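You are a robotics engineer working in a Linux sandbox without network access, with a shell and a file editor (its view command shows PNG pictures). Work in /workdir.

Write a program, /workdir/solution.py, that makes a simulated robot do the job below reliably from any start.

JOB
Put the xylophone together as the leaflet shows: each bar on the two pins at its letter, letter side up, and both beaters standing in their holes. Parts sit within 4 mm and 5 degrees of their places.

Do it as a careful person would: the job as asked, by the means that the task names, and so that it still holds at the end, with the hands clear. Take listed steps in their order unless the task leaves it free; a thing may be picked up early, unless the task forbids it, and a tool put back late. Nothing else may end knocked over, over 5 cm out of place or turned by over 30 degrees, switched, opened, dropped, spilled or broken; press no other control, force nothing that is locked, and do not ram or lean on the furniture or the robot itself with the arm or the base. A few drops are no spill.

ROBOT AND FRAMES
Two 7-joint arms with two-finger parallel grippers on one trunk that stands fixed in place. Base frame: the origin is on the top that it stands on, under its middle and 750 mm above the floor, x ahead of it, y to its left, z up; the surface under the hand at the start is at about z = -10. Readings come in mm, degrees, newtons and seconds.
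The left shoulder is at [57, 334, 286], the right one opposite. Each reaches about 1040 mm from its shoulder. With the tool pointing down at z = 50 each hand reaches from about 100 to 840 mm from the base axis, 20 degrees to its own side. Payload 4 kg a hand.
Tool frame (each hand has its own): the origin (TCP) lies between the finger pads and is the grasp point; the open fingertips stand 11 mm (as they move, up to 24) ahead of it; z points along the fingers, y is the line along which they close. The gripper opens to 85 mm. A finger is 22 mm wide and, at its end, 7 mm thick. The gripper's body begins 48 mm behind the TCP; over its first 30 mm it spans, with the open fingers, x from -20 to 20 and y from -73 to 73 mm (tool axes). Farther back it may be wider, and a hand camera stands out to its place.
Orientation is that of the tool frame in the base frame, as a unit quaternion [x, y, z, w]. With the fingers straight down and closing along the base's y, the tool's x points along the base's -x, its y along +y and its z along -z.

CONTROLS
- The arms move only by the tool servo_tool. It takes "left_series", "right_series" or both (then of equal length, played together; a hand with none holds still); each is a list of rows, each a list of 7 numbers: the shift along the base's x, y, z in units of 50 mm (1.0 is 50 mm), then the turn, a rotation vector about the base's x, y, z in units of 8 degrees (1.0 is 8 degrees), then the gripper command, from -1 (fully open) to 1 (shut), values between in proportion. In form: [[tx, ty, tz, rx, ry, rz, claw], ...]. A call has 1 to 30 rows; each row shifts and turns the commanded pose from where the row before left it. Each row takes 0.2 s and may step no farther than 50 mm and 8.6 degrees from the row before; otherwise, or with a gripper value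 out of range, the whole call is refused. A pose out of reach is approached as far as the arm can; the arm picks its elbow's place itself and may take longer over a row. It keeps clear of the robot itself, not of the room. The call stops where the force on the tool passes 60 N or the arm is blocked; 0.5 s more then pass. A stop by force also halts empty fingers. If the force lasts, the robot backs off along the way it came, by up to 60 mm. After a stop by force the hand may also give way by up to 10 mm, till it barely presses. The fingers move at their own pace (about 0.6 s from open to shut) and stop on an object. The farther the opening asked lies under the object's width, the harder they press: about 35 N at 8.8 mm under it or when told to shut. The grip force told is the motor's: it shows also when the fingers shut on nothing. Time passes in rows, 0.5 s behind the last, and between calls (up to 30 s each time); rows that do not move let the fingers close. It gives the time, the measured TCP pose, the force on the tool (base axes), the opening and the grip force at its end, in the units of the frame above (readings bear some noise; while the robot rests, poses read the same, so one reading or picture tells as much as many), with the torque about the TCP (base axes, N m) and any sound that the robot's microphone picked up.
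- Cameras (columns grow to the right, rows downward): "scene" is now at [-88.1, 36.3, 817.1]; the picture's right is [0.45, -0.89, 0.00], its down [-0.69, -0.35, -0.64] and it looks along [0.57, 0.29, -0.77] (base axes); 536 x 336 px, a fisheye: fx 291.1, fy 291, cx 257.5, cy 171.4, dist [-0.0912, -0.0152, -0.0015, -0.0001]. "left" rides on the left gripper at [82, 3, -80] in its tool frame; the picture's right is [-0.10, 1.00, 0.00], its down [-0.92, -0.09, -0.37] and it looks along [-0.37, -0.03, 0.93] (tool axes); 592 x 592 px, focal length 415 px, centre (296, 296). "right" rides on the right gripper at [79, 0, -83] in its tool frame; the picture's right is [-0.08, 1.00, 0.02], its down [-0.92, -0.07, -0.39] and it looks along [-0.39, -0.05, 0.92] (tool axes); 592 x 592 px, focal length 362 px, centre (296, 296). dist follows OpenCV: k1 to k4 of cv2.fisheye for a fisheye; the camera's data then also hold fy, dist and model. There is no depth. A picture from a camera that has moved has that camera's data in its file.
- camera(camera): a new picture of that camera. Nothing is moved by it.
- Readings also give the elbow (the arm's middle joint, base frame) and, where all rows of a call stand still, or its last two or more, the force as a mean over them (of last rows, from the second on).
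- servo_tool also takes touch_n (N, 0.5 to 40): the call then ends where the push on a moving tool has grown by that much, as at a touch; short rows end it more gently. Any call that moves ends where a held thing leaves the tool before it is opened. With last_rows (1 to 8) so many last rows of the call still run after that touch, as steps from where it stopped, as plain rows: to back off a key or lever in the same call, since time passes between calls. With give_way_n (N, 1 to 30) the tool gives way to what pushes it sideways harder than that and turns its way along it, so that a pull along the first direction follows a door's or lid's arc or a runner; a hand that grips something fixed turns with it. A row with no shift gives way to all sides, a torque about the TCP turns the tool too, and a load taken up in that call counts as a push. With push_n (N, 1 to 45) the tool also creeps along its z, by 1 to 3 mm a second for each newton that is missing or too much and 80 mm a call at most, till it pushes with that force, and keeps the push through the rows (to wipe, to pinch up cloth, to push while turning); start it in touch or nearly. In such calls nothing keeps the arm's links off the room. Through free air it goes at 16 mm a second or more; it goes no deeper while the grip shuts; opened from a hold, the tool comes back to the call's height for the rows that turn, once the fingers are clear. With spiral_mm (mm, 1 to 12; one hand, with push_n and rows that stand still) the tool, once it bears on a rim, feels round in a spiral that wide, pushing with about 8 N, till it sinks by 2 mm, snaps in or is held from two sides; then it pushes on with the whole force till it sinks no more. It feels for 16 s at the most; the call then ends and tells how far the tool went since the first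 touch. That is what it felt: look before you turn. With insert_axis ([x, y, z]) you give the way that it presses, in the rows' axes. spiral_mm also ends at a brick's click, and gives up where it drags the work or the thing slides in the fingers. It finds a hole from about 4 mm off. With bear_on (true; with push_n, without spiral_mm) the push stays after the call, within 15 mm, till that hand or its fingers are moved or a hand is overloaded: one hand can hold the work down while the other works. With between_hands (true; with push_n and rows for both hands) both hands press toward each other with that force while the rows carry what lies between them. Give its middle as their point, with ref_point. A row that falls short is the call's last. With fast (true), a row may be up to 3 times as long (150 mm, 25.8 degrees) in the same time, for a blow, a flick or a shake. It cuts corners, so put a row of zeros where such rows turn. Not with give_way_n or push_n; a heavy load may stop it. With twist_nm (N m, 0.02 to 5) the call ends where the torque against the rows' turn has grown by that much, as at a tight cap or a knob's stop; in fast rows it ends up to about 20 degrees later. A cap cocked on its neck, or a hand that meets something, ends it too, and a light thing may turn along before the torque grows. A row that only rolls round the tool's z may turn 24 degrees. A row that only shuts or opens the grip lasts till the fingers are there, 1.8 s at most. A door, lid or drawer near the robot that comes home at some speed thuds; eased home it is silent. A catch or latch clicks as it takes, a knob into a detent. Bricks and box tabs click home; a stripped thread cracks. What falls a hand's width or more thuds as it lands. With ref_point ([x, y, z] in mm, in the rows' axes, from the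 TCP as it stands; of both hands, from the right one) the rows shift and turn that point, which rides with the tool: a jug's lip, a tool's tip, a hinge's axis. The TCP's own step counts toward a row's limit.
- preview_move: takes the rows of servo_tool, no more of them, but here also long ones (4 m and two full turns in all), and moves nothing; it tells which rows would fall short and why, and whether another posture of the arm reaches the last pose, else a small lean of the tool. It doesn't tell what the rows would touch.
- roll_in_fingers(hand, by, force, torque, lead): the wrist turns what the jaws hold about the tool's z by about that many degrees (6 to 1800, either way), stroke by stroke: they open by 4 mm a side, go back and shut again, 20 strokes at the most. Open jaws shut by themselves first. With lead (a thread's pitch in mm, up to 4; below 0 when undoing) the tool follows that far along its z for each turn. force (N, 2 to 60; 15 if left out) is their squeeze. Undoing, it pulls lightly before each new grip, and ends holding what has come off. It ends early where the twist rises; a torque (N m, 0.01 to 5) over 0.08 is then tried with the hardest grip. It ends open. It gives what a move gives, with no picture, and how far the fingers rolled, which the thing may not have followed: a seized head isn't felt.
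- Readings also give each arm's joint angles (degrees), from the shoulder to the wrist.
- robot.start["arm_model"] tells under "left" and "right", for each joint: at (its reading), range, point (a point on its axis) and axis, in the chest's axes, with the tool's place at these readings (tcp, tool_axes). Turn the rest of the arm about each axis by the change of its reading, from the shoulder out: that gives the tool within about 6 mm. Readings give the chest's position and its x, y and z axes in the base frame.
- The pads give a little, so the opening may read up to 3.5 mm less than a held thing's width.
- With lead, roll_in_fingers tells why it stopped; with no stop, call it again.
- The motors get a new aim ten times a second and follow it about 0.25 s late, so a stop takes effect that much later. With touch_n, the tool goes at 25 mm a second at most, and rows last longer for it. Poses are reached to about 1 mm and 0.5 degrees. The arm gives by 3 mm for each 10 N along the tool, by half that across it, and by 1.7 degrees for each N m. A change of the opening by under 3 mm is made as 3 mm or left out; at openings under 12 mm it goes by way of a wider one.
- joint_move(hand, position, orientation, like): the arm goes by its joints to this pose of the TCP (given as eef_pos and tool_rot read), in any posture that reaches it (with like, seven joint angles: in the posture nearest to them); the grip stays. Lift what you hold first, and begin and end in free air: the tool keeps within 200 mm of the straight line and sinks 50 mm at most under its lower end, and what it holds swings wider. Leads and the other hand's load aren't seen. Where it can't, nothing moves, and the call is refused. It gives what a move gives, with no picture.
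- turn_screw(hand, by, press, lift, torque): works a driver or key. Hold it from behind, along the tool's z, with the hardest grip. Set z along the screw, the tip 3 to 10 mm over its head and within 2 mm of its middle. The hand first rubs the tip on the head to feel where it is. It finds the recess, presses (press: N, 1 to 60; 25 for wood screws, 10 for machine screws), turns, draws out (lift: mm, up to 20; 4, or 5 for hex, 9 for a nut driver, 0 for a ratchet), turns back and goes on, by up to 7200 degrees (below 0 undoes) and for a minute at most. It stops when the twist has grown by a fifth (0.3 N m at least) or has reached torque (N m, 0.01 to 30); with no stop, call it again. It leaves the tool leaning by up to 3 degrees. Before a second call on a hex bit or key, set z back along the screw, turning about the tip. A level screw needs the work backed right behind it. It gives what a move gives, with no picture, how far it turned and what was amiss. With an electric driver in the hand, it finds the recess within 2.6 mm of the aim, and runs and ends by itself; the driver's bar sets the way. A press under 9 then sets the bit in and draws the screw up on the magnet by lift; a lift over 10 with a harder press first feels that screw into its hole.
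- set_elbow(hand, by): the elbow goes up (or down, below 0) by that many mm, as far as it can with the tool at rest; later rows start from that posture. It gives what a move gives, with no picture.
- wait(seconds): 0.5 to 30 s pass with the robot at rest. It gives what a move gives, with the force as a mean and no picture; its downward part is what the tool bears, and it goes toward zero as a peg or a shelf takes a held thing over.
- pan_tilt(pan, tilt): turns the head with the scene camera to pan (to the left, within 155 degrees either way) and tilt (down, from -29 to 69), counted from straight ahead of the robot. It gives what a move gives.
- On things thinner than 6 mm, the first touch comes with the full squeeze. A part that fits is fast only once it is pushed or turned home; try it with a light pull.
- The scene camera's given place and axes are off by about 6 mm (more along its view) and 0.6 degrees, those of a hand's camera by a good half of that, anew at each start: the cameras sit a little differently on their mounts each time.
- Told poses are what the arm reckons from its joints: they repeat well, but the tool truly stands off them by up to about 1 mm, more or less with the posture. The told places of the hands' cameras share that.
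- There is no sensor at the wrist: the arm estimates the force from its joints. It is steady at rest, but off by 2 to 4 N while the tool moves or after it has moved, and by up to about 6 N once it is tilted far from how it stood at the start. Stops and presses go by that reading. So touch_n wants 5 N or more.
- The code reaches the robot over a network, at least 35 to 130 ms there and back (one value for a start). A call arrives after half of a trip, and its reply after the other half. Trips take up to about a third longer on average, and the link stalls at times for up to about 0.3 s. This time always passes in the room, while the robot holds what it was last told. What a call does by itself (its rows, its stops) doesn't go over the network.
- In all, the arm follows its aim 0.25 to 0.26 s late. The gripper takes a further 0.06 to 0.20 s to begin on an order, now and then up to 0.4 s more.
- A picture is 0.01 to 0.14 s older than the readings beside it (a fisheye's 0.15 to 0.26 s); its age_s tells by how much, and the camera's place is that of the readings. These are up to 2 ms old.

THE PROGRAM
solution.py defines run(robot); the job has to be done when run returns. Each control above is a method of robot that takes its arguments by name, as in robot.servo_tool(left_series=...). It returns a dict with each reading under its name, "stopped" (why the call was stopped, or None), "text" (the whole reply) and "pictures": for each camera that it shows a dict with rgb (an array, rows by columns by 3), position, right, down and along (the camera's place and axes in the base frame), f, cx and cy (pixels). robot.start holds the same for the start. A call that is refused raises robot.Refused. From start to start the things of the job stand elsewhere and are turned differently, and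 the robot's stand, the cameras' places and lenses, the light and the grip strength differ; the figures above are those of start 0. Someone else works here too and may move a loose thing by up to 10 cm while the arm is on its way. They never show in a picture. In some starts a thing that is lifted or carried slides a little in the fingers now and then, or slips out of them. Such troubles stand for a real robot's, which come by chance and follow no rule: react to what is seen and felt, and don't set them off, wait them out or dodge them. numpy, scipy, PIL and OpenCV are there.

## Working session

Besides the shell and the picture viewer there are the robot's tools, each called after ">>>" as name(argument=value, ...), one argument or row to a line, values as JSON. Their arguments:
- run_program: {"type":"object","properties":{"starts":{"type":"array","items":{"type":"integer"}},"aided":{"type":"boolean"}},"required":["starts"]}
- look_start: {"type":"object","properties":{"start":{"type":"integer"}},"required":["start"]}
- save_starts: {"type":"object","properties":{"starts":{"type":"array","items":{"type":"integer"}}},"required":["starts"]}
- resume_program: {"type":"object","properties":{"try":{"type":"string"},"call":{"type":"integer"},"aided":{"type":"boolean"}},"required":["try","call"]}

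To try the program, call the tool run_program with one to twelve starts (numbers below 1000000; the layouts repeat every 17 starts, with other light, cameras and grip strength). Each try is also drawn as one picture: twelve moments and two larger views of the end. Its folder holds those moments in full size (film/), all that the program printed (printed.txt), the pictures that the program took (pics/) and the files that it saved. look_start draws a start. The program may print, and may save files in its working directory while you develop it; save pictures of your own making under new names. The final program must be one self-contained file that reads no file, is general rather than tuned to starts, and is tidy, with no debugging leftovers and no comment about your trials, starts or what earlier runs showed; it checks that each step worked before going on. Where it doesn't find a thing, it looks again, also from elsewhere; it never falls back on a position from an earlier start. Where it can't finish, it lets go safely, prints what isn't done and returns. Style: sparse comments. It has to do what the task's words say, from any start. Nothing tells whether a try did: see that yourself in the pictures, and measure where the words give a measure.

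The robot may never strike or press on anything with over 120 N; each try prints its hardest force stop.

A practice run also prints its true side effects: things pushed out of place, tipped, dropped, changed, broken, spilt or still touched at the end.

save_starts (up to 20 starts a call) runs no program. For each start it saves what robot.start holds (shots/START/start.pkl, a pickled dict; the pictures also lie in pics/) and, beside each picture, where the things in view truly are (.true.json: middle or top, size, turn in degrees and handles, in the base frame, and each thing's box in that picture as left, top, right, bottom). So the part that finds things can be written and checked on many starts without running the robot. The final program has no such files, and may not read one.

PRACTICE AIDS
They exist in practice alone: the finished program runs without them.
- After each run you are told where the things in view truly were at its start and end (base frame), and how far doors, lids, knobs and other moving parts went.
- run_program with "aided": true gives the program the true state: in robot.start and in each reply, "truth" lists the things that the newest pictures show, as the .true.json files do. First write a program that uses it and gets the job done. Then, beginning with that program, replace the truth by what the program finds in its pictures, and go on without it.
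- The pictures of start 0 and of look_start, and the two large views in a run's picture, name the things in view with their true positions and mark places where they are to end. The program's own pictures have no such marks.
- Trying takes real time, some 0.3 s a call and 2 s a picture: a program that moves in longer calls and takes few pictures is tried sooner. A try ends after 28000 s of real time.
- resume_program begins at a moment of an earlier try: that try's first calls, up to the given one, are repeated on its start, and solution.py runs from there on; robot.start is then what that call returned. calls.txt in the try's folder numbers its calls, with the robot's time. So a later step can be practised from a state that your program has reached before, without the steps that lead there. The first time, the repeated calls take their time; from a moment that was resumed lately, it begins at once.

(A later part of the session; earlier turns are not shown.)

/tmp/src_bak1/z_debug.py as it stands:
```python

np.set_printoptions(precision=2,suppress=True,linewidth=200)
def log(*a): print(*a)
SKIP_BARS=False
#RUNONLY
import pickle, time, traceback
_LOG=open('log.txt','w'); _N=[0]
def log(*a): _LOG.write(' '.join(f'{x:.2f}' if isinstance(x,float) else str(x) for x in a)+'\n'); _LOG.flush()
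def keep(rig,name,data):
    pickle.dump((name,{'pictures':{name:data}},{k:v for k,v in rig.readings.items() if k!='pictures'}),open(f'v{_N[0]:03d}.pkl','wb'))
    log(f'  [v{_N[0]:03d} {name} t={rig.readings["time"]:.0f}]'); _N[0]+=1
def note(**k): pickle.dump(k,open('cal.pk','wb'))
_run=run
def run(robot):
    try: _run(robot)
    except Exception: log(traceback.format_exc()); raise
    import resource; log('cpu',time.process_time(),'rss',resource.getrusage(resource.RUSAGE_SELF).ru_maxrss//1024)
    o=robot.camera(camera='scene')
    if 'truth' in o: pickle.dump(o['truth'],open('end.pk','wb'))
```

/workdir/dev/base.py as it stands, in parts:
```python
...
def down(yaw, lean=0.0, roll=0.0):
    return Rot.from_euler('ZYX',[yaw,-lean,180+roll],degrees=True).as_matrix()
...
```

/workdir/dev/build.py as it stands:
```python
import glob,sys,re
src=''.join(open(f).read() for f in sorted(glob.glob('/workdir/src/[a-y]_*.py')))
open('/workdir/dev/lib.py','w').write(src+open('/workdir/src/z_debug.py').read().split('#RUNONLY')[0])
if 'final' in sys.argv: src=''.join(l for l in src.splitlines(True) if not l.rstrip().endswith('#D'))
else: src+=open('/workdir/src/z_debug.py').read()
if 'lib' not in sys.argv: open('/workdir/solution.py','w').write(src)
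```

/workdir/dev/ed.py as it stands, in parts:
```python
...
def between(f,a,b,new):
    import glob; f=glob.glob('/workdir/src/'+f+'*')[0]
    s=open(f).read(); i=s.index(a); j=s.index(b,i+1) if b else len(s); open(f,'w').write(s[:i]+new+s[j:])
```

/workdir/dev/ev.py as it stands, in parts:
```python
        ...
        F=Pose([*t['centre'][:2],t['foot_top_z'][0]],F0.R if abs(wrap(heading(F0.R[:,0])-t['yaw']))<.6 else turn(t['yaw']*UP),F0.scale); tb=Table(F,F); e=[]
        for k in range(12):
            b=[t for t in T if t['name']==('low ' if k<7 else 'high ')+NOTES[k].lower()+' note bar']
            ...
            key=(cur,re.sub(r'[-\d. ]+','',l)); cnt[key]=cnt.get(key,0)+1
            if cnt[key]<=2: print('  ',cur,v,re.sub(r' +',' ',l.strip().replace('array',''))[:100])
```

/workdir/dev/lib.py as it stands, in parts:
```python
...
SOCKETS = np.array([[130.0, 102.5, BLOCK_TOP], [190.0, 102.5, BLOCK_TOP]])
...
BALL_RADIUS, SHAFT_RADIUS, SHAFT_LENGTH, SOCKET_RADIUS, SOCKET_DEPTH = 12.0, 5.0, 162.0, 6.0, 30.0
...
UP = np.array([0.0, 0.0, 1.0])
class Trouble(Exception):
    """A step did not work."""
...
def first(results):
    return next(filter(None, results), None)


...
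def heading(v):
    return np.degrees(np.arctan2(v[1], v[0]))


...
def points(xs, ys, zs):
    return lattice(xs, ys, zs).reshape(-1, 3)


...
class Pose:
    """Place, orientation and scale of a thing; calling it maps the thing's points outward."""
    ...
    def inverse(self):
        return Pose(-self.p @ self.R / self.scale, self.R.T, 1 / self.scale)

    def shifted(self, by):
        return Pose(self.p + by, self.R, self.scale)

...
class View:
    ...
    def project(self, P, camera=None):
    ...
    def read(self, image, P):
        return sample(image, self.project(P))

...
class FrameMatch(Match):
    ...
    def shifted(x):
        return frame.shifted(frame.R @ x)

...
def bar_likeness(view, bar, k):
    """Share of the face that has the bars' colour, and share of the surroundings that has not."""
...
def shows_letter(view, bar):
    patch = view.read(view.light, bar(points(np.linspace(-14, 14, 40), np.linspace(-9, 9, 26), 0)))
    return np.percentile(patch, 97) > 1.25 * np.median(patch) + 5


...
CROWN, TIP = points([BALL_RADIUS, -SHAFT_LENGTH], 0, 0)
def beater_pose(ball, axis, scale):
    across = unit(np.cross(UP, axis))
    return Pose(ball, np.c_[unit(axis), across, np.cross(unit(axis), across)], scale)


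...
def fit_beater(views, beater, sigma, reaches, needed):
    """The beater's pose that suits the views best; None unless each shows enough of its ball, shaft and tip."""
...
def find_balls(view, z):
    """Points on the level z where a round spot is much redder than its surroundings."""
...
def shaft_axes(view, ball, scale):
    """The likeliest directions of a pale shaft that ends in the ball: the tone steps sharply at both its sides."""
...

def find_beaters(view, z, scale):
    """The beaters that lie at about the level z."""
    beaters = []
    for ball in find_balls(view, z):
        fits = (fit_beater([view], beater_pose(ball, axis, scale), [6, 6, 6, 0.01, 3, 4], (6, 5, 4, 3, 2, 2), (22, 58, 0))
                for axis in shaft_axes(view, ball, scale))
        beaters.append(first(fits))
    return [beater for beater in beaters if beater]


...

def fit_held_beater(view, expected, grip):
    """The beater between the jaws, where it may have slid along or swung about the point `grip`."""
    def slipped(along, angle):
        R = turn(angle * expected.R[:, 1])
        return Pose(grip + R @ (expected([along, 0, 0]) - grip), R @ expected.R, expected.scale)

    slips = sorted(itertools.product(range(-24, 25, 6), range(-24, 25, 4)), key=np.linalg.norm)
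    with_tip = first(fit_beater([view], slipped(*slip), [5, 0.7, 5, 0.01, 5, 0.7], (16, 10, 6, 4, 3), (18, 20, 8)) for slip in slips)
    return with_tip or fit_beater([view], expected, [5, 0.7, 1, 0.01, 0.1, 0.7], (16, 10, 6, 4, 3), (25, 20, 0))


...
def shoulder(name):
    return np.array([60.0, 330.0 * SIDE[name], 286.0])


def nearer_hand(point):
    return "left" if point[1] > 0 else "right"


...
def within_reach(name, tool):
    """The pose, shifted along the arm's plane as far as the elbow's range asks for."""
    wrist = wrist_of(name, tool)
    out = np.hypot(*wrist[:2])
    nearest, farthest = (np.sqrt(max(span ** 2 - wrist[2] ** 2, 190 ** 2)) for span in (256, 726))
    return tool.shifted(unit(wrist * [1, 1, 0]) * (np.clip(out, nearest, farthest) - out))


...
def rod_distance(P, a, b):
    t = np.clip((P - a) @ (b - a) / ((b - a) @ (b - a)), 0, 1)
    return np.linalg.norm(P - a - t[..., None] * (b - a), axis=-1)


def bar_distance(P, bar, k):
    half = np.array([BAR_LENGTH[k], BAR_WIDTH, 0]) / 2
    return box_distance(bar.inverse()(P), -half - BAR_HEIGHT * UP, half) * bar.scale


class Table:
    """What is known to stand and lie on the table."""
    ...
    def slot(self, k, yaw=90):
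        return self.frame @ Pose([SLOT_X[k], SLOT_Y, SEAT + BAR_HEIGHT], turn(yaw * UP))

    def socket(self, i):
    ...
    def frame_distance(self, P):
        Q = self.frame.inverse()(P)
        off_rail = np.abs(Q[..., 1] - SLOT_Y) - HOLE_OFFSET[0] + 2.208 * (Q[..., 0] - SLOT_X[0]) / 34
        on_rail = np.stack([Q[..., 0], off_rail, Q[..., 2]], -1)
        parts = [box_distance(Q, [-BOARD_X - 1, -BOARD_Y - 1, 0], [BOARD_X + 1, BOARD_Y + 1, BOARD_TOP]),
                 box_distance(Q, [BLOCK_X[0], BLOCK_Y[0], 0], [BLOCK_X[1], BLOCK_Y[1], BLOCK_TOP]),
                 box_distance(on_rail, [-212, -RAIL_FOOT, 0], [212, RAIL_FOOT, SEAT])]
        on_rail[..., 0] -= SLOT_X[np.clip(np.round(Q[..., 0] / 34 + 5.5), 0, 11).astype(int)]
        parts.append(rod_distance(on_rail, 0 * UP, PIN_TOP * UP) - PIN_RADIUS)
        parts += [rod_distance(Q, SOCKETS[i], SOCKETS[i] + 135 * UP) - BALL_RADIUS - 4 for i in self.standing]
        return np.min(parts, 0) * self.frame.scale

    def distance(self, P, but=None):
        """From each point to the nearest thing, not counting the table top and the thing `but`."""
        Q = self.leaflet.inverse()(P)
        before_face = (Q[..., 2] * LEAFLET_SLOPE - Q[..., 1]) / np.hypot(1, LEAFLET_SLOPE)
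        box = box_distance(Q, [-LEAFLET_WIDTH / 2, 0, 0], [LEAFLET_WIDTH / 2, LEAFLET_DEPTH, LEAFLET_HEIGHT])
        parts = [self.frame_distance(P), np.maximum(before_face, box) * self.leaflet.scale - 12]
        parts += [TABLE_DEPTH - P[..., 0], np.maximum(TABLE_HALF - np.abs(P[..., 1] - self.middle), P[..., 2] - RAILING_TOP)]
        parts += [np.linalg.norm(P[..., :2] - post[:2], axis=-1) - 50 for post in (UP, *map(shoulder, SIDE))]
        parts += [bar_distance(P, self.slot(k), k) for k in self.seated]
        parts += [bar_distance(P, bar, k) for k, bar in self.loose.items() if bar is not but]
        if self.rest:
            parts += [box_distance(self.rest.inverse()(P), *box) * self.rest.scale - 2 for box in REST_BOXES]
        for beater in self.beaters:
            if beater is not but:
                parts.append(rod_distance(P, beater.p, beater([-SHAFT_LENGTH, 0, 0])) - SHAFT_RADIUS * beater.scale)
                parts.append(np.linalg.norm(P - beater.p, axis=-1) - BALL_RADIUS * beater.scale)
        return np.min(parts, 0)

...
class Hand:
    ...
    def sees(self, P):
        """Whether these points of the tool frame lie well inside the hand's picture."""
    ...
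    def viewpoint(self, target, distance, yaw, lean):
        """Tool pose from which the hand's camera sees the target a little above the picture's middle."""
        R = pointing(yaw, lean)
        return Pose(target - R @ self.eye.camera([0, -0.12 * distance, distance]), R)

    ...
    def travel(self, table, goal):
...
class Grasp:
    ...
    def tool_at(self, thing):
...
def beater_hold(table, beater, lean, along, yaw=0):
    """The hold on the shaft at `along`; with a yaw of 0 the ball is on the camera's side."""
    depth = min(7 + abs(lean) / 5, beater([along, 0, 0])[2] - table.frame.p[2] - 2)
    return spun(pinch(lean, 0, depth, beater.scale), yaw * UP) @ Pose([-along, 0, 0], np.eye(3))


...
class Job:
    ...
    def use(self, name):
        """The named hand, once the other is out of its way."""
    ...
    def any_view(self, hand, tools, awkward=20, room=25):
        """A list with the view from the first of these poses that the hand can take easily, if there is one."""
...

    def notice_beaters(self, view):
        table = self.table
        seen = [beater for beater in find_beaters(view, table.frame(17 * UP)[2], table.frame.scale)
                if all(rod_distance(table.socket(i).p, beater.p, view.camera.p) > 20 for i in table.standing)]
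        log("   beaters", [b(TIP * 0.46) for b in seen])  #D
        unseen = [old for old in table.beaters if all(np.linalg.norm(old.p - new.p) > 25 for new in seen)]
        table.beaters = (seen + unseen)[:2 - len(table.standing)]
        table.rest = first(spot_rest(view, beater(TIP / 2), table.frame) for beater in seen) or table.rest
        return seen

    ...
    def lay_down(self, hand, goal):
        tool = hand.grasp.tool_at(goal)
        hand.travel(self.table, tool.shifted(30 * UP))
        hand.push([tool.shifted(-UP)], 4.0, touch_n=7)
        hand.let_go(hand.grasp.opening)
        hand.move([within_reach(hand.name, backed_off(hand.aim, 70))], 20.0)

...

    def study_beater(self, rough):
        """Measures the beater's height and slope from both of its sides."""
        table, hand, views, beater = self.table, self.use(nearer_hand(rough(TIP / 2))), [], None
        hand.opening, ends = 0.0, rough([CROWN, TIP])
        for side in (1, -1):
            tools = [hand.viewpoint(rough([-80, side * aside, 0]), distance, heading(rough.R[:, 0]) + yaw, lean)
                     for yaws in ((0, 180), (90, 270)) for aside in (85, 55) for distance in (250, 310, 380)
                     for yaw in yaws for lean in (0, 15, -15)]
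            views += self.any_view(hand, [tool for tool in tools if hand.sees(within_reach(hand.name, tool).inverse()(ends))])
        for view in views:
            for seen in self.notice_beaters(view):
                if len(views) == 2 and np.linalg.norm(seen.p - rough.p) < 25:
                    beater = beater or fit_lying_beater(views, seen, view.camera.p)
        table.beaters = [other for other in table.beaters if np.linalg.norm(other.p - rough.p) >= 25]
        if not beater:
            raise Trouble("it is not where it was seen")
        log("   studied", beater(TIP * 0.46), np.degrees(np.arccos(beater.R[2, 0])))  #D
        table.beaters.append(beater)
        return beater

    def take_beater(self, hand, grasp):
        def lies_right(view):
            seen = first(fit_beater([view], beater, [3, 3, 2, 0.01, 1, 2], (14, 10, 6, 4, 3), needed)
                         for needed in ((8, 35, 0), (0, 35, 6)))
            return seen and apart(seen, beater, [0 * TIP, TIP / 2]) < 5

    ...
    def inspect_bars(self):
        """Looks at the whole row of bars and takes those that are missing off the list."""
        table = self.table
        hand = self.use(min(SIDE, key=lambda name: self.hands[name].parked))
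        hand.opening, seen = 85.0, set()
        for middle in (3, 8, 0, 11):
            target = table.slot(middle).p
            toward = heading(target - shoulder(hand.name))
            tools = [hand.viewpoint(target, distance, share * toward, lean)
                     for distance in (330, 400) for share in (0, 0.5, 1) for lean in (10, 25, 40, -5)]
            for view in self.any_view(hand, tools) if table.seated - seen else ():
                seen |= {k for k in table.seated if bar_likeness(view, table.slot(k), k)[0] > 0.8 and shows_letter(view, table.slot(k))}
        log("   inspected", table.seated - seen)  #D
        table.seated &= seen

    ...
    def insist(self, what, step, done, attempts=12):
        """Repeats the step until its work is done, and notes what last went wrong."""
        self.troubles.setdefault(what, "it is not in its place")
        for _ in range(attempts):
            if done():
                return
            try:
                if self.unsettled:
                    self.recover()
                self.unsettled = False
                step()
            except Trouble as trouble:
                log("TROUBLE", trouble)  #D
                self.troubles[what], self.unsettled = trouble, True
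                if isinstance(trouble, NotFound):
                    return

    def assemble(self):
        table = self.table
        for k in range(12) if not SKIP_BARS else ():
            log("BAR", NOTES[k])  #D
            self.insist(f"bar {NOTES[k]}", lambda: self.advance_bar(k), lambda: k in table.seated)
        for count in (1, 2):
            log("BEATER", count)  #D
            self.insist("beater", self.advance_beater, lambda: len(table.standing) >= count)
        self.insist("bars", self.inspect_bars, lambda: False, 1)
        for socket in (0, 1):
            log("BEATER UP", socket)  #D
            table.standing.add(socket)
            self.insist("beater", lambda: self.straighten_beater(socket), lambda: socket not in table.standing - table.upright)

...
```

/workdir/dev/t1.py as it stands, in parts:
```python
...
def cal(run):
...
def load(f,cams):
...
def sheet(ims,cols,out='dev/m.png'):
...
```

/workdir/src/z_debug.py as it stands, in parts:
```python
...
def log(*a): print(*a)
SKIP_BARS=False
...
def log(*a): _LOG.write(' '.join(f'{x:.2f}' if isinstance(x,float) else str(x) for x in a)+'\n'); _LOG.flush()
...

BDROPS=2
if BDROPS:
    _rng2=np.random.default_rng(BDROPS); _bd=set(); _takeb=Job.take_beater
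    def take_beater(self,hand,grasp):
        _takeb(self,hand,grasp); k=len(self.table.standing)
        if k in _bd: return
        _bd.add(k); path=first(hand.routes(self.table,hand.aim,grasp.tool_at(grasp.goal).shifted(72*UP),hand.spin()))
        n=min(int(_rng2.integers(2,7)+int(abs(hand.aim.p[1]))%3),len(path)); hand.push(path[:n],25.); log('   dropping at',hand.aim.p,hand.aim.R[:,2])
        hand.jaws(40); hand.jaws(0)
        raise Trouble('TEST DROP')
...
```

View /workdir/dev/m.png

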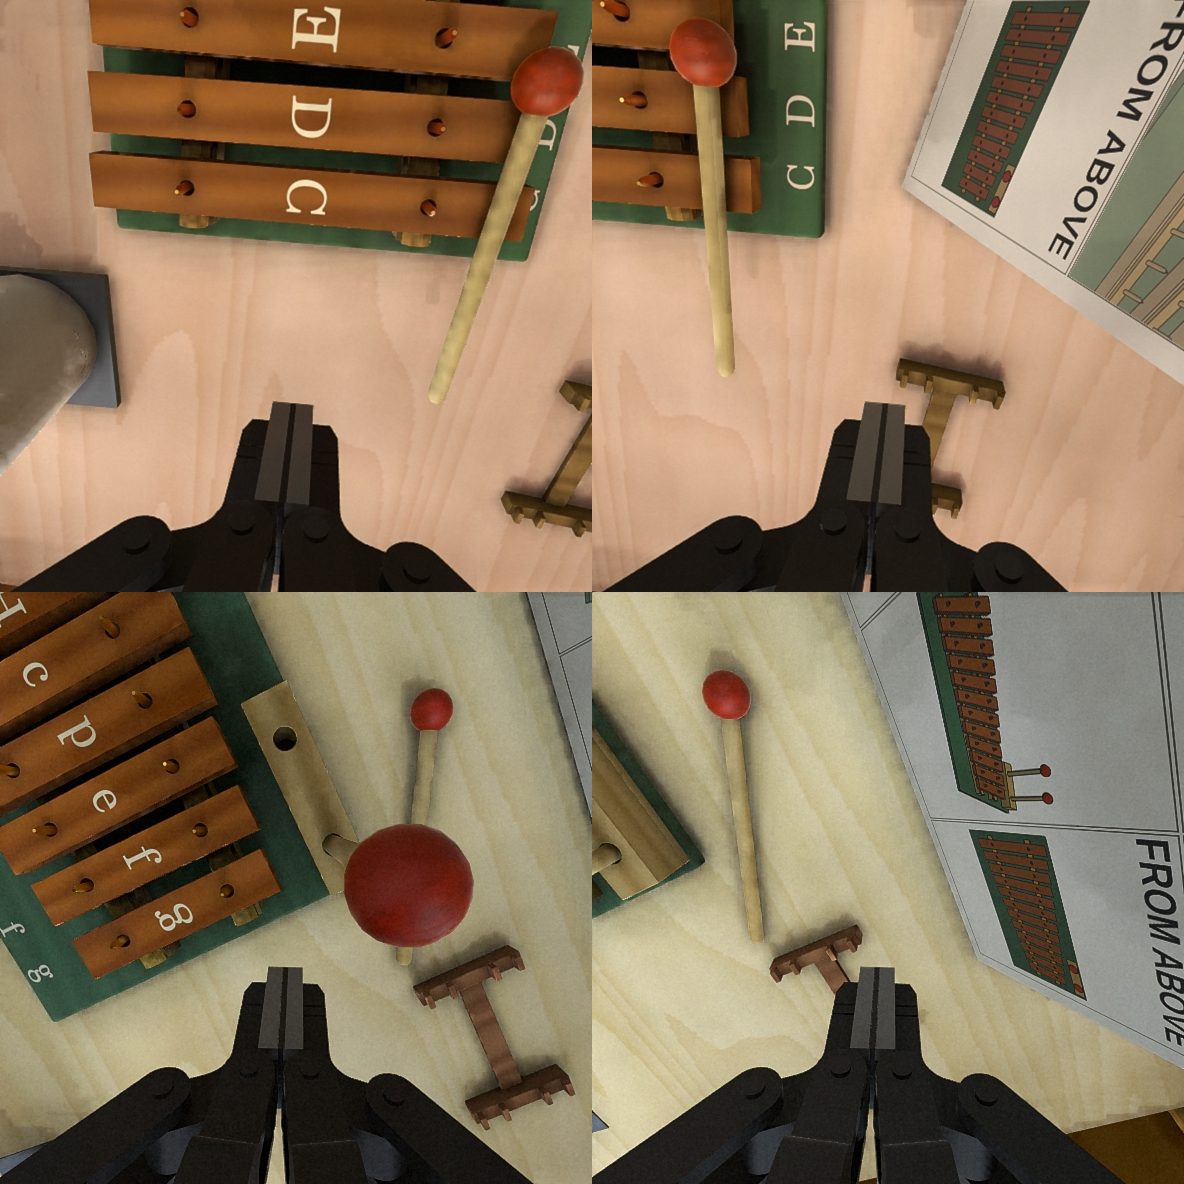

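```bash
cd /workdir && cat > /tmp/e.py <<'EOF'
import sys; sys.path.insert(0,'dev'); from ed import *
between('e_','def find_beaters','def fit_held_beater','''def beater_with(view, ball, scale):
    """The lying beater that this ball belongs to, or None."""
    return first(fit_beater([view], beater_pose(ball, axis, scale), [6, 6, 6, 0.01, 3, 4], (6, 5, 4, 3, 2, 2), (22, 58, 0))
                 for axis in shaft_axes(view, ball, scale))


def fit_lying_beater(views, seen, eye):
    """The beater from two views; `seen` is from one, taken at `eye`, which leaves its height and slope open."""
    def raised(point, by):
        return point + by * (eye - point) / (eye - point)[2]

    rises = sorted(itertools.product((0, -12, 12), range(-60, 61, 12)), key=np.linalg.norm)
    guesses = (beater_pose(raised(seen.p, ball), raised(seen.p, ball) - raised(seen(TIP), tip), seen.scale) for ball, tip in rises)
    fitted = first(fit_beater(views, guess, [10, 10, 10, 0.01, 6, 6], (10, 8, 6, 4, 3, 2, 2), (20, 50, 0)) for guess in guesses)
    return fitted and beater_pose(fitted.p, fitted.R[:, 0], fitted.scale)


''')
sub('f_','''        parts += [rod_distance(Q, SOCKETS[i], SOCKETS[i] + 135 * UP) - BALL_RADIUS - 4 for i in self.standing]
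        return np.min(parts, 0) * self.frame.scale
''','''        return np.min([np.min(parts, 0) * self.frame.scale, *(bar_distance(P, self.slot(k), k) for k in self.seated)], 0)

    def landing(self, eye, ball):
        """Where a ball lies that seems to be at `ball`: there, or on the xylophone if that is in the line of sight."""
        sight = np.linspace(eye, ball, 200)
        free = self.frame_distance(sight)
        return sight[np.flatnonzero(free[:np.argmax(free < 3)] > BALL_RADIUS)[-1]] if free.min() < 3 else ball
''')
sub('f_','''        parts += [bar_distance(P, self.slot(k), k) for k in self.seated]
''','''        parts += [rod_distance(P, self.frame(SOCKETS[i]), self.socket(i).p + 3 * UP) - BALL_RADIUS - 4 for i in self.standing]
''')
between('i_','        seen = [beater for beater in find_beaters','        log("   beaters"','''        balls = [table.landing(eye, ball) for ball in find_balls(view, table.frame(17 * UP)[2]) if not table.hides(eye, [ball])]
        seen = list(filter(None, (beater_with(view, ball, table.frame.scale) for ball in balls)))
''')
sub('i_','''    def notice_beaters(self, view):
        table = self.table
''','''    def notice_beaters(self, view):
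        table, eye = self.table, view.camera.p
''')
sub('f_','''    def distance(self, P, but=None):''','''    def hides(self, eye, P):
        """Whether a standing beater's ball is in the line of sight to one of the points."""
        return any(rod_distance(self.socket(i).p, point, eye) < 24 for i in self.standing for point in P)

    def distance(self, P, but=None):''')
between('i_','    def study_beater','    def take_beater','''    def study_beater(self, rough):
        """Measures the beater's height and slope from both of its sides."""
        table, hand, views, beater = self.table, self.use(nearer_hand(rough(TIP / 2))), [], None
        hand.opening, body = 0.0, rough(np.linspace(CROWN, TIP, 6))
        for side in (1, -1):
            tools = [hand.viewpoint(rough([-80, side * aside, 0]), distance, heading(rough.R[:, 0]) + yaw, lean)
                     for yaws in ((0, 180), (90, 270)) for aside in (85, 55, 130) for distance in (250, 310, 380)
                     for yaw in yaws for lean in (0, 15, -15)]
            views += self.any_view(hand, [tool for tool in tools
                                          if hand.sees(tool.inverse()(body)) and not table.hides(tool(hand.eye.camera.p), body)])
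        for view in views:
            for seen in self.notice_beaters(view):
                if len(views) == 2 and np.linalg.norm(seen.p - rough.p) < 25:
                    beater = beater or fit_lying_beater(views, seen, view.camera.p)
        table.beaters = [other for other in table.beaters if np.linalg.norm(other.p - rough.p) >= 25]
        if not beater:
            raise Trouble("it is not where it was seen")
        log("   studied", beater(TIP * 0.46), np.degrees(np.arccos(beater.R[2, 0])))  #D
        table.beaters.append(beater)
        return beater

''')
sub('g_','return Pose(target - R @ self.eye.camera([0, -0.12 * distance, distance]), R)','return within_reach(self.name, Pose(target - R @ self.eye.camera([0, -0.12 * distance, distance]), R))')
sub('h_','''    depth = min(7 + abs(lean) / 5, beater([along, 0, 0])[2] - table.frame.p[2] - 2)
''','''    place = beater([along, 0, 0])
    depth = np.clip(min(place[2] - table.frame.p[2], table.frame_distance(place)) - 2, 3, 7 + abs(lean) / 5)
''')
EOF
python3 /tmp/e.py && python3 dev/build.py && cat > /tmp/t.py <<'EOF'
import sys; sys.path.insert(0,'dev')
from t1 import *
run='runs/023_start14'; F,cams,Lf=cal(run); M=[]; lib.log=lambda *a:M.append(a)
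J=Job.__new__(Job); J.table=tb=Table(F,Lf); tb.seated=set(range(12)); tb.standing={1}
for n in range(94,115):
    V=load(f'{run}/v{n:03d}.pkl',cams)
    if V.source.name=='scene': continue
    M.clear(); t=time.time(); s=J.notice_beaters(V); q=V.project(np.array([336.,-158,62]))
    print(n,V.source.name,q.round(),[(b.p.round(),b(TIP*.46).round()) for b in s],max([list(m[2]) for m in M if 'fit' in m[0]],key=sum,default=None),round(time.time()-t,1))
vs=[load(f'{run}/v{n:03d}.pkl',cams) for n in (99,100)]
for V in vs:
    for s in J.notice_beaters(V):
        b=fit_lying_beater(vs,s,V.camera.p); print(b and (b(TIP*.46),b.R[2,0]))
tb.beaters=[b]
for f in (beater_grasps,beater_relayings):
    t=time.time(); g=f(tb,b,0); print(len(g),[(round(x.cost),x.name,x.hold.p.round()) for x in g[:3]],time.time()-t)
EOF
python3 /tmp/t.py | sed 's/np.int64//g; s/array//g'
```

```text
94 right [ 42. 461.] [] [(24), (50), (15)] 0.2
95 right [ 28. 213.] [(([ 336., -161.,   68.]), ([ 332., -236.,   67.]))] [(36), (77), (15)] 0.5
96 left [684. 421.] [] None 0.1
97 left [750. 236.] [] None 0.1
98 right [322. 340.] [] [(25), (40), (14)] 0.2
99 right [547.  84.] [(([ 333., -158.,   67.]), ([ 326., -233.,   64.]))] [(35), (72), (0)] 0.4
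100 right [116.  55.] [(([ 337., -158.,   67.]), ([ 334., -234.,   64.]))] [(34), (64), (0)] 0.5
102 right [116.  55.] [(([ 337., -158.,   67.]), ([ 334., -234.,   64.]))] [(37), (64), (0)] 0.5
103 right [ 42. 458.] [] [(27), (45), (13)] 0.1
104 right [ 28. 213.] [(([ 336., -161.,   68.]), ([ 332., -237.,   67.]))] [(39), (75), (15)] 0.4
105 left [684. 425.] [] None 0.1
106 left [753. 238.] [] None 0.1
107 right [322. 339.] [(([ 323., -159.,   29.]), ([ 323., -235.,   33.]))] [(25), (62), (15)] 0.4
108 right [-147.  104.] [] None 0.0
109 right [182.  92.] [(([ 334., -156.,   59.]), ([ 330., -232.,   57.]))] [(29), (76), (15)] 0.4
110 right [-89. 500.] [] None 0.0
111 left [491. 302.] [] [(36), (45), (0)] 0.5
112 left [934. 172.] [] [(24), (0), (0)] 0.2
113 left [696. 118.] [] None 0.2
114 left [773. 466.] [] None 0.0
(([ 330.07, -232.95,   55.08]), np.float64(0.11074888452849217))
(([ 330.09, -232.92,   55.06]), np.float64(0.10980782185431413))
206 [(14, 'right', ([63., -0.,  0.])), (17, 'right', ([55., -0.,  2.])), (18, 'right', ([63., -0.,  0.]))] 0.5919723510742188
233 [(25, 'right', ([71., -0., 19.])), (25, 'left', ([-71.,  -0.,  19.])), (25, 'left', ([-71.,  -0.,  19.]))] 1.4185996055603027
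```

```bash
cd /workdir && cat > /tmp/e.py <<'EOF'
import sys; sys.path.insert(0,'dev'); from ed import *
sub('i_','''        tool = hand.grasp.tool_at(goal)
        hand.travel(self.table, tool.shifted(30 * UP))
''','''        """Lays what the hand holds on the goal or, if there is no way there, straight down."""
        tool = hand.grasp.tool_at(goal)
        try:
            hand.travel(self.table, tool.shifted(30 * UP))
        except NoWay:
            tool = hand.aim.shifted((self.table.frame.p[2] - hand.aim.p[2]) * UP)
''')
between('i_','        for middle in (3, 8, 0, 11):','        log("   inspected"','''        for target in (table.slot(k).p for k in (3, 8, *range(12)) if k in table.seated - seen):
            toward = heading(target - shoulder(hand.name))
            tools = [hand.viewpoint(target, distance, share * toward, lean)
                     for distance in (330, 400) for share in (0, 0.5, 1) for lean in (10, 25, 40, -5)]
            for view in self.any_view(hand, tools):
                seen |= {k for k in table.seated if bar_likeness(view, table.slot(k), k)[0] > 0.8 and shows_letter(view, table.slot(k))}
''')
sub('i_','except Trouble as trouble:\n                log("TROUBLE", trouble)','except (Trouble, ArithmeticError, ValueError) as trouble:\n                log("TROUBLE", trouble if isinstance(trouble, Trouble) else traceback.format_exc())')
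sub('i_','for k in range(12) if not SKIP_BARS else ():','for k in range(12):')
sub('z_','BDROPS=2','BDROPS=0')
EOF
python3 /tmp/e.py && python3 dev/build.py; df -h /workdir | tail -1; du -sh runs
```

```text
/dev/vda        252G  6.5G   75G   8% /
5.0G	runs
```

>>> run_program(
  starts=[51,52,53],
  aided=true,
)

```text
start 51: the program ran to its end; ended at 773 s after 620 calls; force stops 0; side effects: none; picture: runs/024_start51/film.png
truly, at the start (base frame, mm): xylophone frame middle [284.0, 165.0, 25.0], turned -84.0 degrees; low c note bar middle [161.0, 423.0, -3.0], turned 91.0 degrees; low d note bar middle [235.0, 586.0, -3.0], turned 98.0 degrees; low e note bar middle [257.0, -174.0, -3.0], turned -83.0 degrees; low f note bar middle [283.0, 676.0, -3.0], turned -84.0 degrees; low g note bar middle [231.0, -220.0, -3.0], turned 97.0 degrees; low a note bar middle [285.0, -123.0, -3.0], turned 94.0 degrees; low h note bar middle [124.0, 523.0, -3.0], turned 90.0 degrees; high c note bar middle [401.0, -334.0, -3.0], turned 84.0 degrees; high d note bar middle [294.0, -267.0, -3.0], turned 90.0 degrees; high e note bar middle [336.0, 495.0, -3.0], turned -6.0 degrees; high f note bar middle [505.0, 496.0, -3.0], turned -170.0 degrees; high g note bar middle [232.0, 473.0, -3.0], turned -98.0 degrees; beater middle [433.0, -164.0, 9.0], turned -7.0 degrees; beater middle [477.0, -174.0, 9.0], turned -7.0 degrees; leaflet middle [557.0, 178.0, 123.0], turned -90.0 degrees
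truly, at the end (base frame, mm): xylophone frame middle [284.0, 165.0, 25.0], turned -84.0 degrees; low c note bar middle [273.0, 351.0, 39.0], turned 96.0 degrees; low d note bar middle [278.0, 318.0, 39.0], turned 96.0 degrees; low e note bar middle [281.0, 284.0, 39.0], turned -84.0 degrees; low f note bar middle [284.0, 251.0, 39.0], turned -84.0 degrees; low g note bar middle [288.0, 216.0, 39.0], turned 96.0 degrees; low a note bar middle [292.0, 183.0, 39.0], turned 96.0 degrees; low h note bar middle [296.0, 150.0, 39.0], turned 97.0 degrees; high c note bar middle [299.0, 115.0, 39.0], turned 97.0 degrees; high d note bar middle [302.0, 83.0, 39.0], turned 97.0 degrees; high e note bar middle [306.0, 47.0, 39.0], turned -84.0 degrees; high f note bar middle [310.0, 14.0, 39.0], turned 96.0 degrees; high g note bar middle [314.0, -20.0, 39.0], turned -84.0 degrees; beater middle [401.0, 48.0, 99.0], turned -120.0 degrees; beater middle [406.0, -13.0, 99.0], turned 104.0 degrees

start 52: the program ran to its end; ended at 764 s after 550 calls; force stops 0; side effects: none; picture: runs/024_start52/film.png
truly, at the start (base frame, mm): xylophone frame middle [260.0, 15.0, 33.0], turned -95.0 degrees; low c note bar middle [186.0, -420.0, 4.0], turned -101.0 degrees; low d note bar middle [159.0, -499.0, 4.0], turned -88.0 degrees; low e note bar middle [315.0, 440.0, 4.0], turned -95.0 degrees; low f note bar middle [262.0, 389.0, 4.0], turned 85.0 degrees; low g note bar middle [572.0, 298.0, 4.0], turned 53.0 degrees; low a note bar middle [128.0, -236.0, 4.0], turned 85.0 degrees; low h note bar middle [388.0, 511.0, 4.0], turned -92.0 degrees; high c note bar middle [388.0, 324.0, 4.0], turned -5.0 degrees; high d note bar middle [221.0,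 -302.0, 4.0], turned 84.0 degrees; high e note bar middle [213.0, -360.0, 4.0], turned 84.0 degrees; high f note bar middle [199.0, 298.0, 4.0], turned -93.0 degrees; high g note bar middle [217.0, 345.0, 4.0], turned 86.0 degrees; beater middle [346.0, -346.0, 6.0], turned -19.0 degrees; beater middle [393.0, -352.0, 14.0], turned 16.0 degrees; leaflet middle [571.0, -53.0, 124.0], turned -91.0 degrees
truly, at the end (base frame, mm): xylophone frame middle [260.0, 15.0, 33.0], turned -95.0 degrees; low c note bar middle [287.0, 215.0, 49.0], turned -95.0 degrees; low d note bar middle [285.0, 177.0, 49.0], turned -96.0 degrees; low e note bar middle [282.0, 142.0, 49.0], turned -95.0 degrees; low f note bar middle [278.0, 105.0, 49.0], turned 85.0 degrees; low g note bar middle [275.0, 70.0, 49.0], turned 85.0 degrees; low a note bar middle [271.0, 32.0, 49.0], turned 84.0 degrees; low h note bar middle [267.0, -5.0, 49.0], turned -95.0 degrees; high c note bar middle [265.0, -41.0, 49.0], turned 85.0 degrees; high d note bar middle [261.0, -77.0, 49.0], turned 85.0 degrees; high e note bar middle [258.0, -114.0, 49.0], turned 84.0 degrees; high f note bar middle [255.0, -150.0, 49.0], turned -97.0 degrees; high g note bar middle [251.0, -186.0, 49.0], turned 83.0 degrees; beater middle [353.0, -197.0, 114.0], turned 113.0 degrees; beater middle [358.0, -134.0, 113.0], turned -57.0 degrees

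start 53: the program ran to its end; ended at 624 s after 470 calls; force stops 0; side effects: none; picture: runs/024_start53/film.png
truly, at the start (base frame, mm): xylophone frame middle [317.0, -10.0, 28.0], turned -88.0 degrees; low c note bar middle [290.0, 438.0, -2.0], turned 86.0 degrees; low d note bar middle [224.0, 259.0, -2.0], turned 96.0 degrees; low e note bar middle [267.0, -277.0, -2.0], turned -90.0 degrees; low f note bar middle [268.0, -501.0, -2.0], turned 103.0 degrees; low g note bar middle [401.0, -567.0, -2.0], turned -91.0 degrees; low a note bar middle [222.0, 305.0, -2.0], turned 94.0 degrees; low h note bar middle [274.0, 375.0, -2.0], turned -91.0 degrees; high c note bar middle [288.0, -341.0, -2.0], turned 93.0 degrees; high d note bar middle [319.0, -420.0, -2.0], turned 90.0 degrees; high e note bar middle [235.0, 498.0, -2.0], turned -87.0 degrees; high f note bar middle [400.0, 313.0, -2.0], turned 1.0 degrees; high g note bar middle [508.0, 331.0, -2.0], turned 21.0 degrees; beater middle [428.0, -358.0, 11.0], turned -2.0 degrees; beater middle [476.0, -365.0, 11.0], turned -2.0 degrees; beater rest middle [452.0, -361.0, 2.0], turned -92.0 degrees
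truly, at the end (base frame, mm): xylophone frame middle [317.0, -10.0, 28.0], turned -88.0 degrees; low c note bar middle [321.0, 192.0, 43.0], turned 92.0 degrees; low d note bar middle [322.0, 155.0, 43.0], turned 93.0 degrees; low e note bar middle [323.0, 119.0, 43.0], turned -88.0 degrees; low f note bar middle [324.0, 83.0, 43.0], turned 91.0 degrees; low g note bar middle [325.0, 46.0, 43.0], turned -88.0 degrees; low a note bar middle [327.0, 9.0, 43.0], turned 91.0 degrees; low h note bar middle [329.0, -27.0, 43.0], turned -87.0 degrees; high c note bar middle [328.0, -64.0, 43.0], turned 92.0 degrees; high d note bar middle [330.0, -102.0, 43.0], turned 91.0 degrees; high e note bar middle [330.0, -137.0, 43.0], turned -88.0 degrees; high f note bar middle [332.0, -173.0, 43.0], turned -90.0 degrees; high g note bar middle [333.0, -211.0, 43.0], turned 91.0 degrees; beater middle [433.0, -211.0, 108.0], turned 116.0 degrees; beater middle [432.0, -145.0, 108.0], turned -49.0 degrees
```

```bash
cd /workdir; python3 dev/ev.py | cut -c1-150
```

```text
024_start51 t=768]  frame moved 1.7 bars<=2.0 beaters [(1.9, 0), (0.3, 0)] nudges 3
   BAR D v021 TROUBLE it is not between the jaws
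   BAR D v029 STRAY (([288.52, 613.82, -3.02]), ([ 7.12, -0.18, -0.73]))
   BEATER 2 v099 TROUBLE it is not where it was seen
   BEATER 2 v104 TROUBLE it is not where it was seen
024_start52 t=760]  frame moved 0.2 bars<=1.5 beaters [(2.8, 1), (1.4, 0)] nudges 3
   BAR C v016 TROUBLE it is not between the jaws
   BAR C v024 STRAY (([ 207.19, -441.88, 3.65]), ([169.8 , 0.06, -0. ]))
   BAR A v050 draggings
   BAR H v060 !! 379.30 stopped in row 1 (left hand): the held thing left the tool; the commanded pose is now the 
   BAR H v060 TROUBLE stopped in row 1 (left hand): the held thing left the tool; the commanded pose is now the me
   BAR H v068 STRAY (([387.9 , 510.53, 4.15]), ([178.73, 0.04, -0.65]))
024_start53 t=619]  frame moved 0.8 bars<=2.6 beaters [(0.7, 0), (1.5, 0)] nudges 3
   BAR D v020 draggings
   BAR E v027 draggings
```

```bash
cd /workdir && awk '/BEATER 2/{f=1} f' runs/024_start51/log.txt | grep -v "elbow\|rest\|sees" | head -40 | cut -c1-120; grep -c "not where it was seen" runs/024_start51/log.txt; python3 - <<'EOF'
import sys; sys.path.insert(0,'dev')
from t1 import *
ims=[]
for r,ns in (('024_start51',(98,99)),):
    F,cams,L=cal('runs/'+r)
    ims+=[load(f'runs/{r}/v{n:03d}.pkl',cams).rgb[...,::-1].astype(np.uint8) for n in ns]
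sheet(ims,2)
EOF
```

```text
BEATER 2
  [v097 right t=565]
  [v098 right t=567]
   beater fit [-0.34  0.94  1.65  0.    1.02 -0.41] [37 74  0]
   beaters [array([ 479.34, -176.21,    9.64])]
   beater fit [-0.13  0.75  1.8  -0.   -1.15  0.5 ] [38 74  0]
   beater fit [-0.19  0.82 -0.38  0.    0.14 -0.17] [14 24  0]
   beater fit [-1.24 -0.97 -1.08 -0.    0.09 -1.13] [19 30  1]
   beater fit [ 1.38  0.8  -2.81 -0.    1.44  0.7 ] [16 31 15]
   beater fit [-0.21 -0.69  1.87 -0.    0.58  0.32] [39 75  0]
   beaters [array([ 479.62, -176.29,    9.28])]
   studied [ 479.45 -176.12    9.94] 89.87
   grasp right cost 21.52 hold [59.63  0.   -5.41] 20.00 open 22.00 goal [407.6  -14.03 174.16] [-0.34  0.88 -0.34]
   beater_grasps 1
  [v099 right t=572]
   beater fit [-0.11 -0.98  1.74  0.    2.33 -0.01] [40 69  4]
TROUBLE it is not where it was seen
  [v100 scene t=572]
  [v101 right t=572]
  [v102 right t=576]
  [v103 right t=578]
   beater fit [-0.16  1.14  1.86  0.    1.03 -0.43] [37 73  0]
   beaters [array([ 479.5 , -176.27,    9.86])]
   beater fit [-0.18  0.59  1.4   0.   -1.25  0.51] [39 74  0]
   beater fit [-0.4  -0.92 -1.99  0.    0.48 -0.94] [12 19  1]
   beater fit [ 0.16  0.39 -1.05 -0.    0.04 -0.39] [17 25  0]
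   beater fit [-0.4  -0.68  1.38 -0.    0.62  0.35] [39 74  0]
   beaters [array([ 479.66, -176.24,    8.85])]
   studied [ 479.46 -176.1     9.63] 89.77
   grasp right cost 21.49 hold [59.63  0.   -5.41] 20.00 open 22.00 goal [407.6  -14.03 174.16] [-0.34  0.88 -0.34]
   beater_grasps 1
  [v104 right t=582]
   beater fit [ 0.59 -0.67  2.11 -0.    2.54  0.02] [39 73  7]
TROUBLE it is not where it was seen
  [v105 scene t=582]
  [v106 right t=582]
  [v107 right t=587]
  [v108 right t=589]
   beater fit [-0.14  0.91  1.75  0.    0.16 -0.05] [36 74  8]
   beaters [array([ 478.88, -176.1 ,    8.62])]
8
```

View /workdir/dev/m.png

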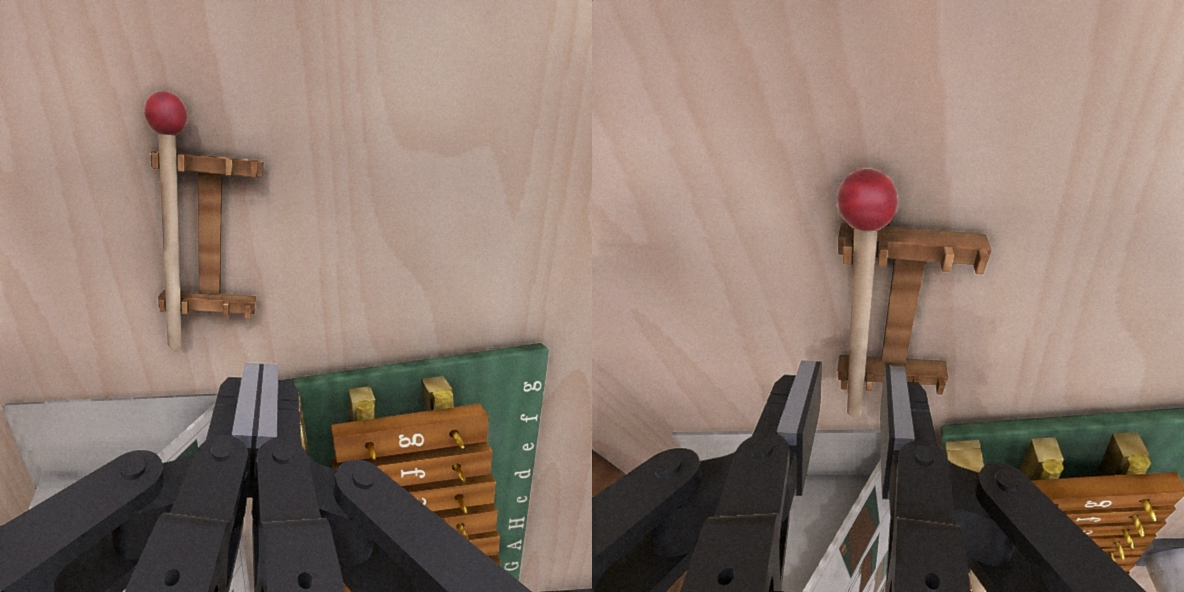

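```bash
cd /workdir && cat > /tmp/e.py <<'EOF'
import sys; sys.path.insert(0,'dev'); from ed import *
sub('i_','[3, 3, 2, 0.01, 1, 2], (14, 10, 6, 4, 3), needed)','[3, 3, 0.2, 0.01, 0.1, 2], (14, 10, 6, 4, 3), needed)')
EOF
python3 /tmp/e.py && python3 dev/build.py && sed -i 's/if cnt\[key\]<=2: print/if cnt[key] in (1,2,4,8): print/; s/print(.  .,cur,v,re/print("  ","x%d"%cnt[key] if cnt[key]>2 else "",cur,v,re/' dev/ev.py && cat > dev/mg.py <<'EOF'
import sys,glob,re,numpy as np
np.set_printoptions(precision=2,suppress=True,linewidth=200)
num=lambda s:[float(x) for x in re.findall(r'-?\d+\.?\d*(?:e[-+]\d+)?',s.replace('float64','').replace('int64',''))]
S={}
def add(k,v,w): S.setdefault(k,[]).append((v,w))
for run in [r for a in sys.argv[1:] for r in sorted(glob.glob(f'runs/{a}_*'))]:
    L=open(run+'/log.txt').read().splitlines(); v=''
    for i,l in enumerate(L):
        if l.startswith('  [v'): v=run[5:].replace('start','')+l[3:7]
        n=num(l)
        if l.startswith('overview'): add('frame score>.55',n[0],v); add('leaflet>.5',n[6],v)
        if l.startswith('calibrated'): add('cal support>70',n[-1],v); add('scale',n[-2],v)
        if l.startswith('   frame '): add('slot sup>15',n[3],v); add('across<3.5',n[1],v); add('along',n[0],v)
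        if l.startswith('   sees'):
            for m in re.findall(r'\((-?[\d.]+)',l): add('spacing<1.7',float(m),v)
        if l.startswith('   gap'): add('gap -4..2',n[0],v)
        if l.startswith('   seated') and n: add('face>.8',n[0],v); m=num(L[i-1]); add('seat border>25',m[6],v); add('seat rims>12',m[7],v); add('seat off<4.5',np.linalg.norm(m[:3])+abs(m[5]),v)
        if l.startswith('   frame ') and 'bar fit' in L[i-1]:
            m=max((num(x)[6:] for x in L[i-2:i] if 'bar fit' in x),key=lambda m:m[0]+2*m[1]); add('held border>30',m[0],v); add('held rims>14',m[1],v)
        if l.startswith('   gap') and 'bar fit' in L[i-1]:
            m=max((num(x)[6:] for x in L[i-2:i] if 'bar fit' in x),key=lambda m:m[0]+2*m[1]); add('pick border>30',m[0],v); add('pick rims>14',m[1],v)
        if l.startswith('   ball') and n: add('ball sup>22',num(L[i-1])[6],v)
        if l.startswith('   ball None'): add('ball none',1,v)
        if l.startswith('   socket'): m=num(L[i-1]); add('recheck<2',np.linalg.norm(m[:3]),v); add('recheck sup>16',m[6],v); add('socket sup',n[3],v)
        if l.startswith('   down ['): add('beater z -3.5..6',n[2],v)
        if l.startswith('   down True'): add('bar stopped',n[2]-n[3],v)
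        if l.startswith('   rest'): add('rest>.5',n[0],v)
        if l.startswith('   beaters [a'):
            for x in L[max(i-9,0):i][::-1]:
                if 'beater fit' not in x: break
                m=num(x)
                if m[6]>=22 and m[7]>=58: add('lying ball>22',m[6],v); add('lying shaft>58',m[7],v)
for k,a in S.items():
    a.sort(); x=np.array([b[0] for b in a]); print(f'{k:18s} n={len(a):4d}',np.percentile(x,[0,5,50,95,100]),a[0][1],a[-1][1])
EOF
python3 dev/mg.py 022 023 024
```

```text
frame score>.55    n=   9 [0.97 0.97 0.98 1.   1.  ] 022_12v001 023_15v001
leaflet>.5         n=   9 [0.71 0.73 0.82 0.88 0.88] 024_53v001 023_15v001
cal support>70     n=   9 [232.  232.4 240.  294.4 320. ] 022_8v015 022_12v015
scale              n=   9 [ 92.74  93.52 100.06 107.59 107.65] 022_9v015 024_53v015
spacing<1.7        n= 362 [-0.5 -0.2  0.1  0.5  1. ] 022_9v015 022_12v026
lying ball>22      n= 282 [24. 33. 38. 40. 40.] 024_53v083 024_53v090
lying shaft>58     n= 282 [59. 66. 76. 80. 80.] 024_52v015 024_53v083
rest>.5            n= 190 [0.27 0.31 0.48 0.87 0.98] 023_15v103 023_16v095
gap -4..2          n= 139 [-0.37 -0.27 -0.07  0.11  0.19] 023_16v084 024_51v062
pick border>30     n= 111 [ 88.   97.5 128.  140.  140. ] 024_52v026 024_53v068
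pick rims>14       n= 111 [32. 56. 63. 64. 64.] 024_52v026 024_53v078
slot sup>15        n= 242 [ 13.    33.1   80.   137.95 158.  ] 022_8v095 023_15v062
across<3.5         n= 242 [-0.74 -0.47  0.01  0.39  0.76] 024_52v032 023_15v063
along              n= 242 [-1.29 -0.62  0.01  0.57  1.03] 024_52v028 023_15v047
held border>30     n= 242 [ 53.  74. 101. 124. 130.] 024_52v038 022_12v034
held rims>14       n= 242 [23.   49.05 62.   64.   64.  ] 024_52v027 024_53v075
face>.8            n= 108 [0.99 0.99 1.   1.   1.  ] 024_51v040 024_53v081
seat border>25     n= 108 [ 72.  83. 126. 140. 140.] 022_9v080 023_16v052
seat rims>12       n= 108 [23.   33.   47.5  53.65 56.  ] 023_14v031 022_8v065
seat off<4.5       n= 108 [0.54 0.71 1.33 2.33 3.13] 022_9v064 024_51v060
recheck<2          n=  16 [0.16 0.17 0.48 0.93 1.08] 023_16v092 022_9v097
recheck sup>16     n=  16 [27.  28.5 36.  39.  39. ] 024_52v114 024_53v087
socket sup         n=  16 [ 6.   7.5 40.  40.  40. ] 023_14v092 024_53v094
beater z -3.5..6   n=  16 [0.74 0.95 1.79 2.43 2.63] 024_51v142 023_15v129
ball sup>22        n=  47 [24.  32.6 38.  40.  40. ] 022_12v114 024_53v100
ball none          n=  14 [1. 1. 1. 1. 1.] 022_8v218 024_51v146
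```

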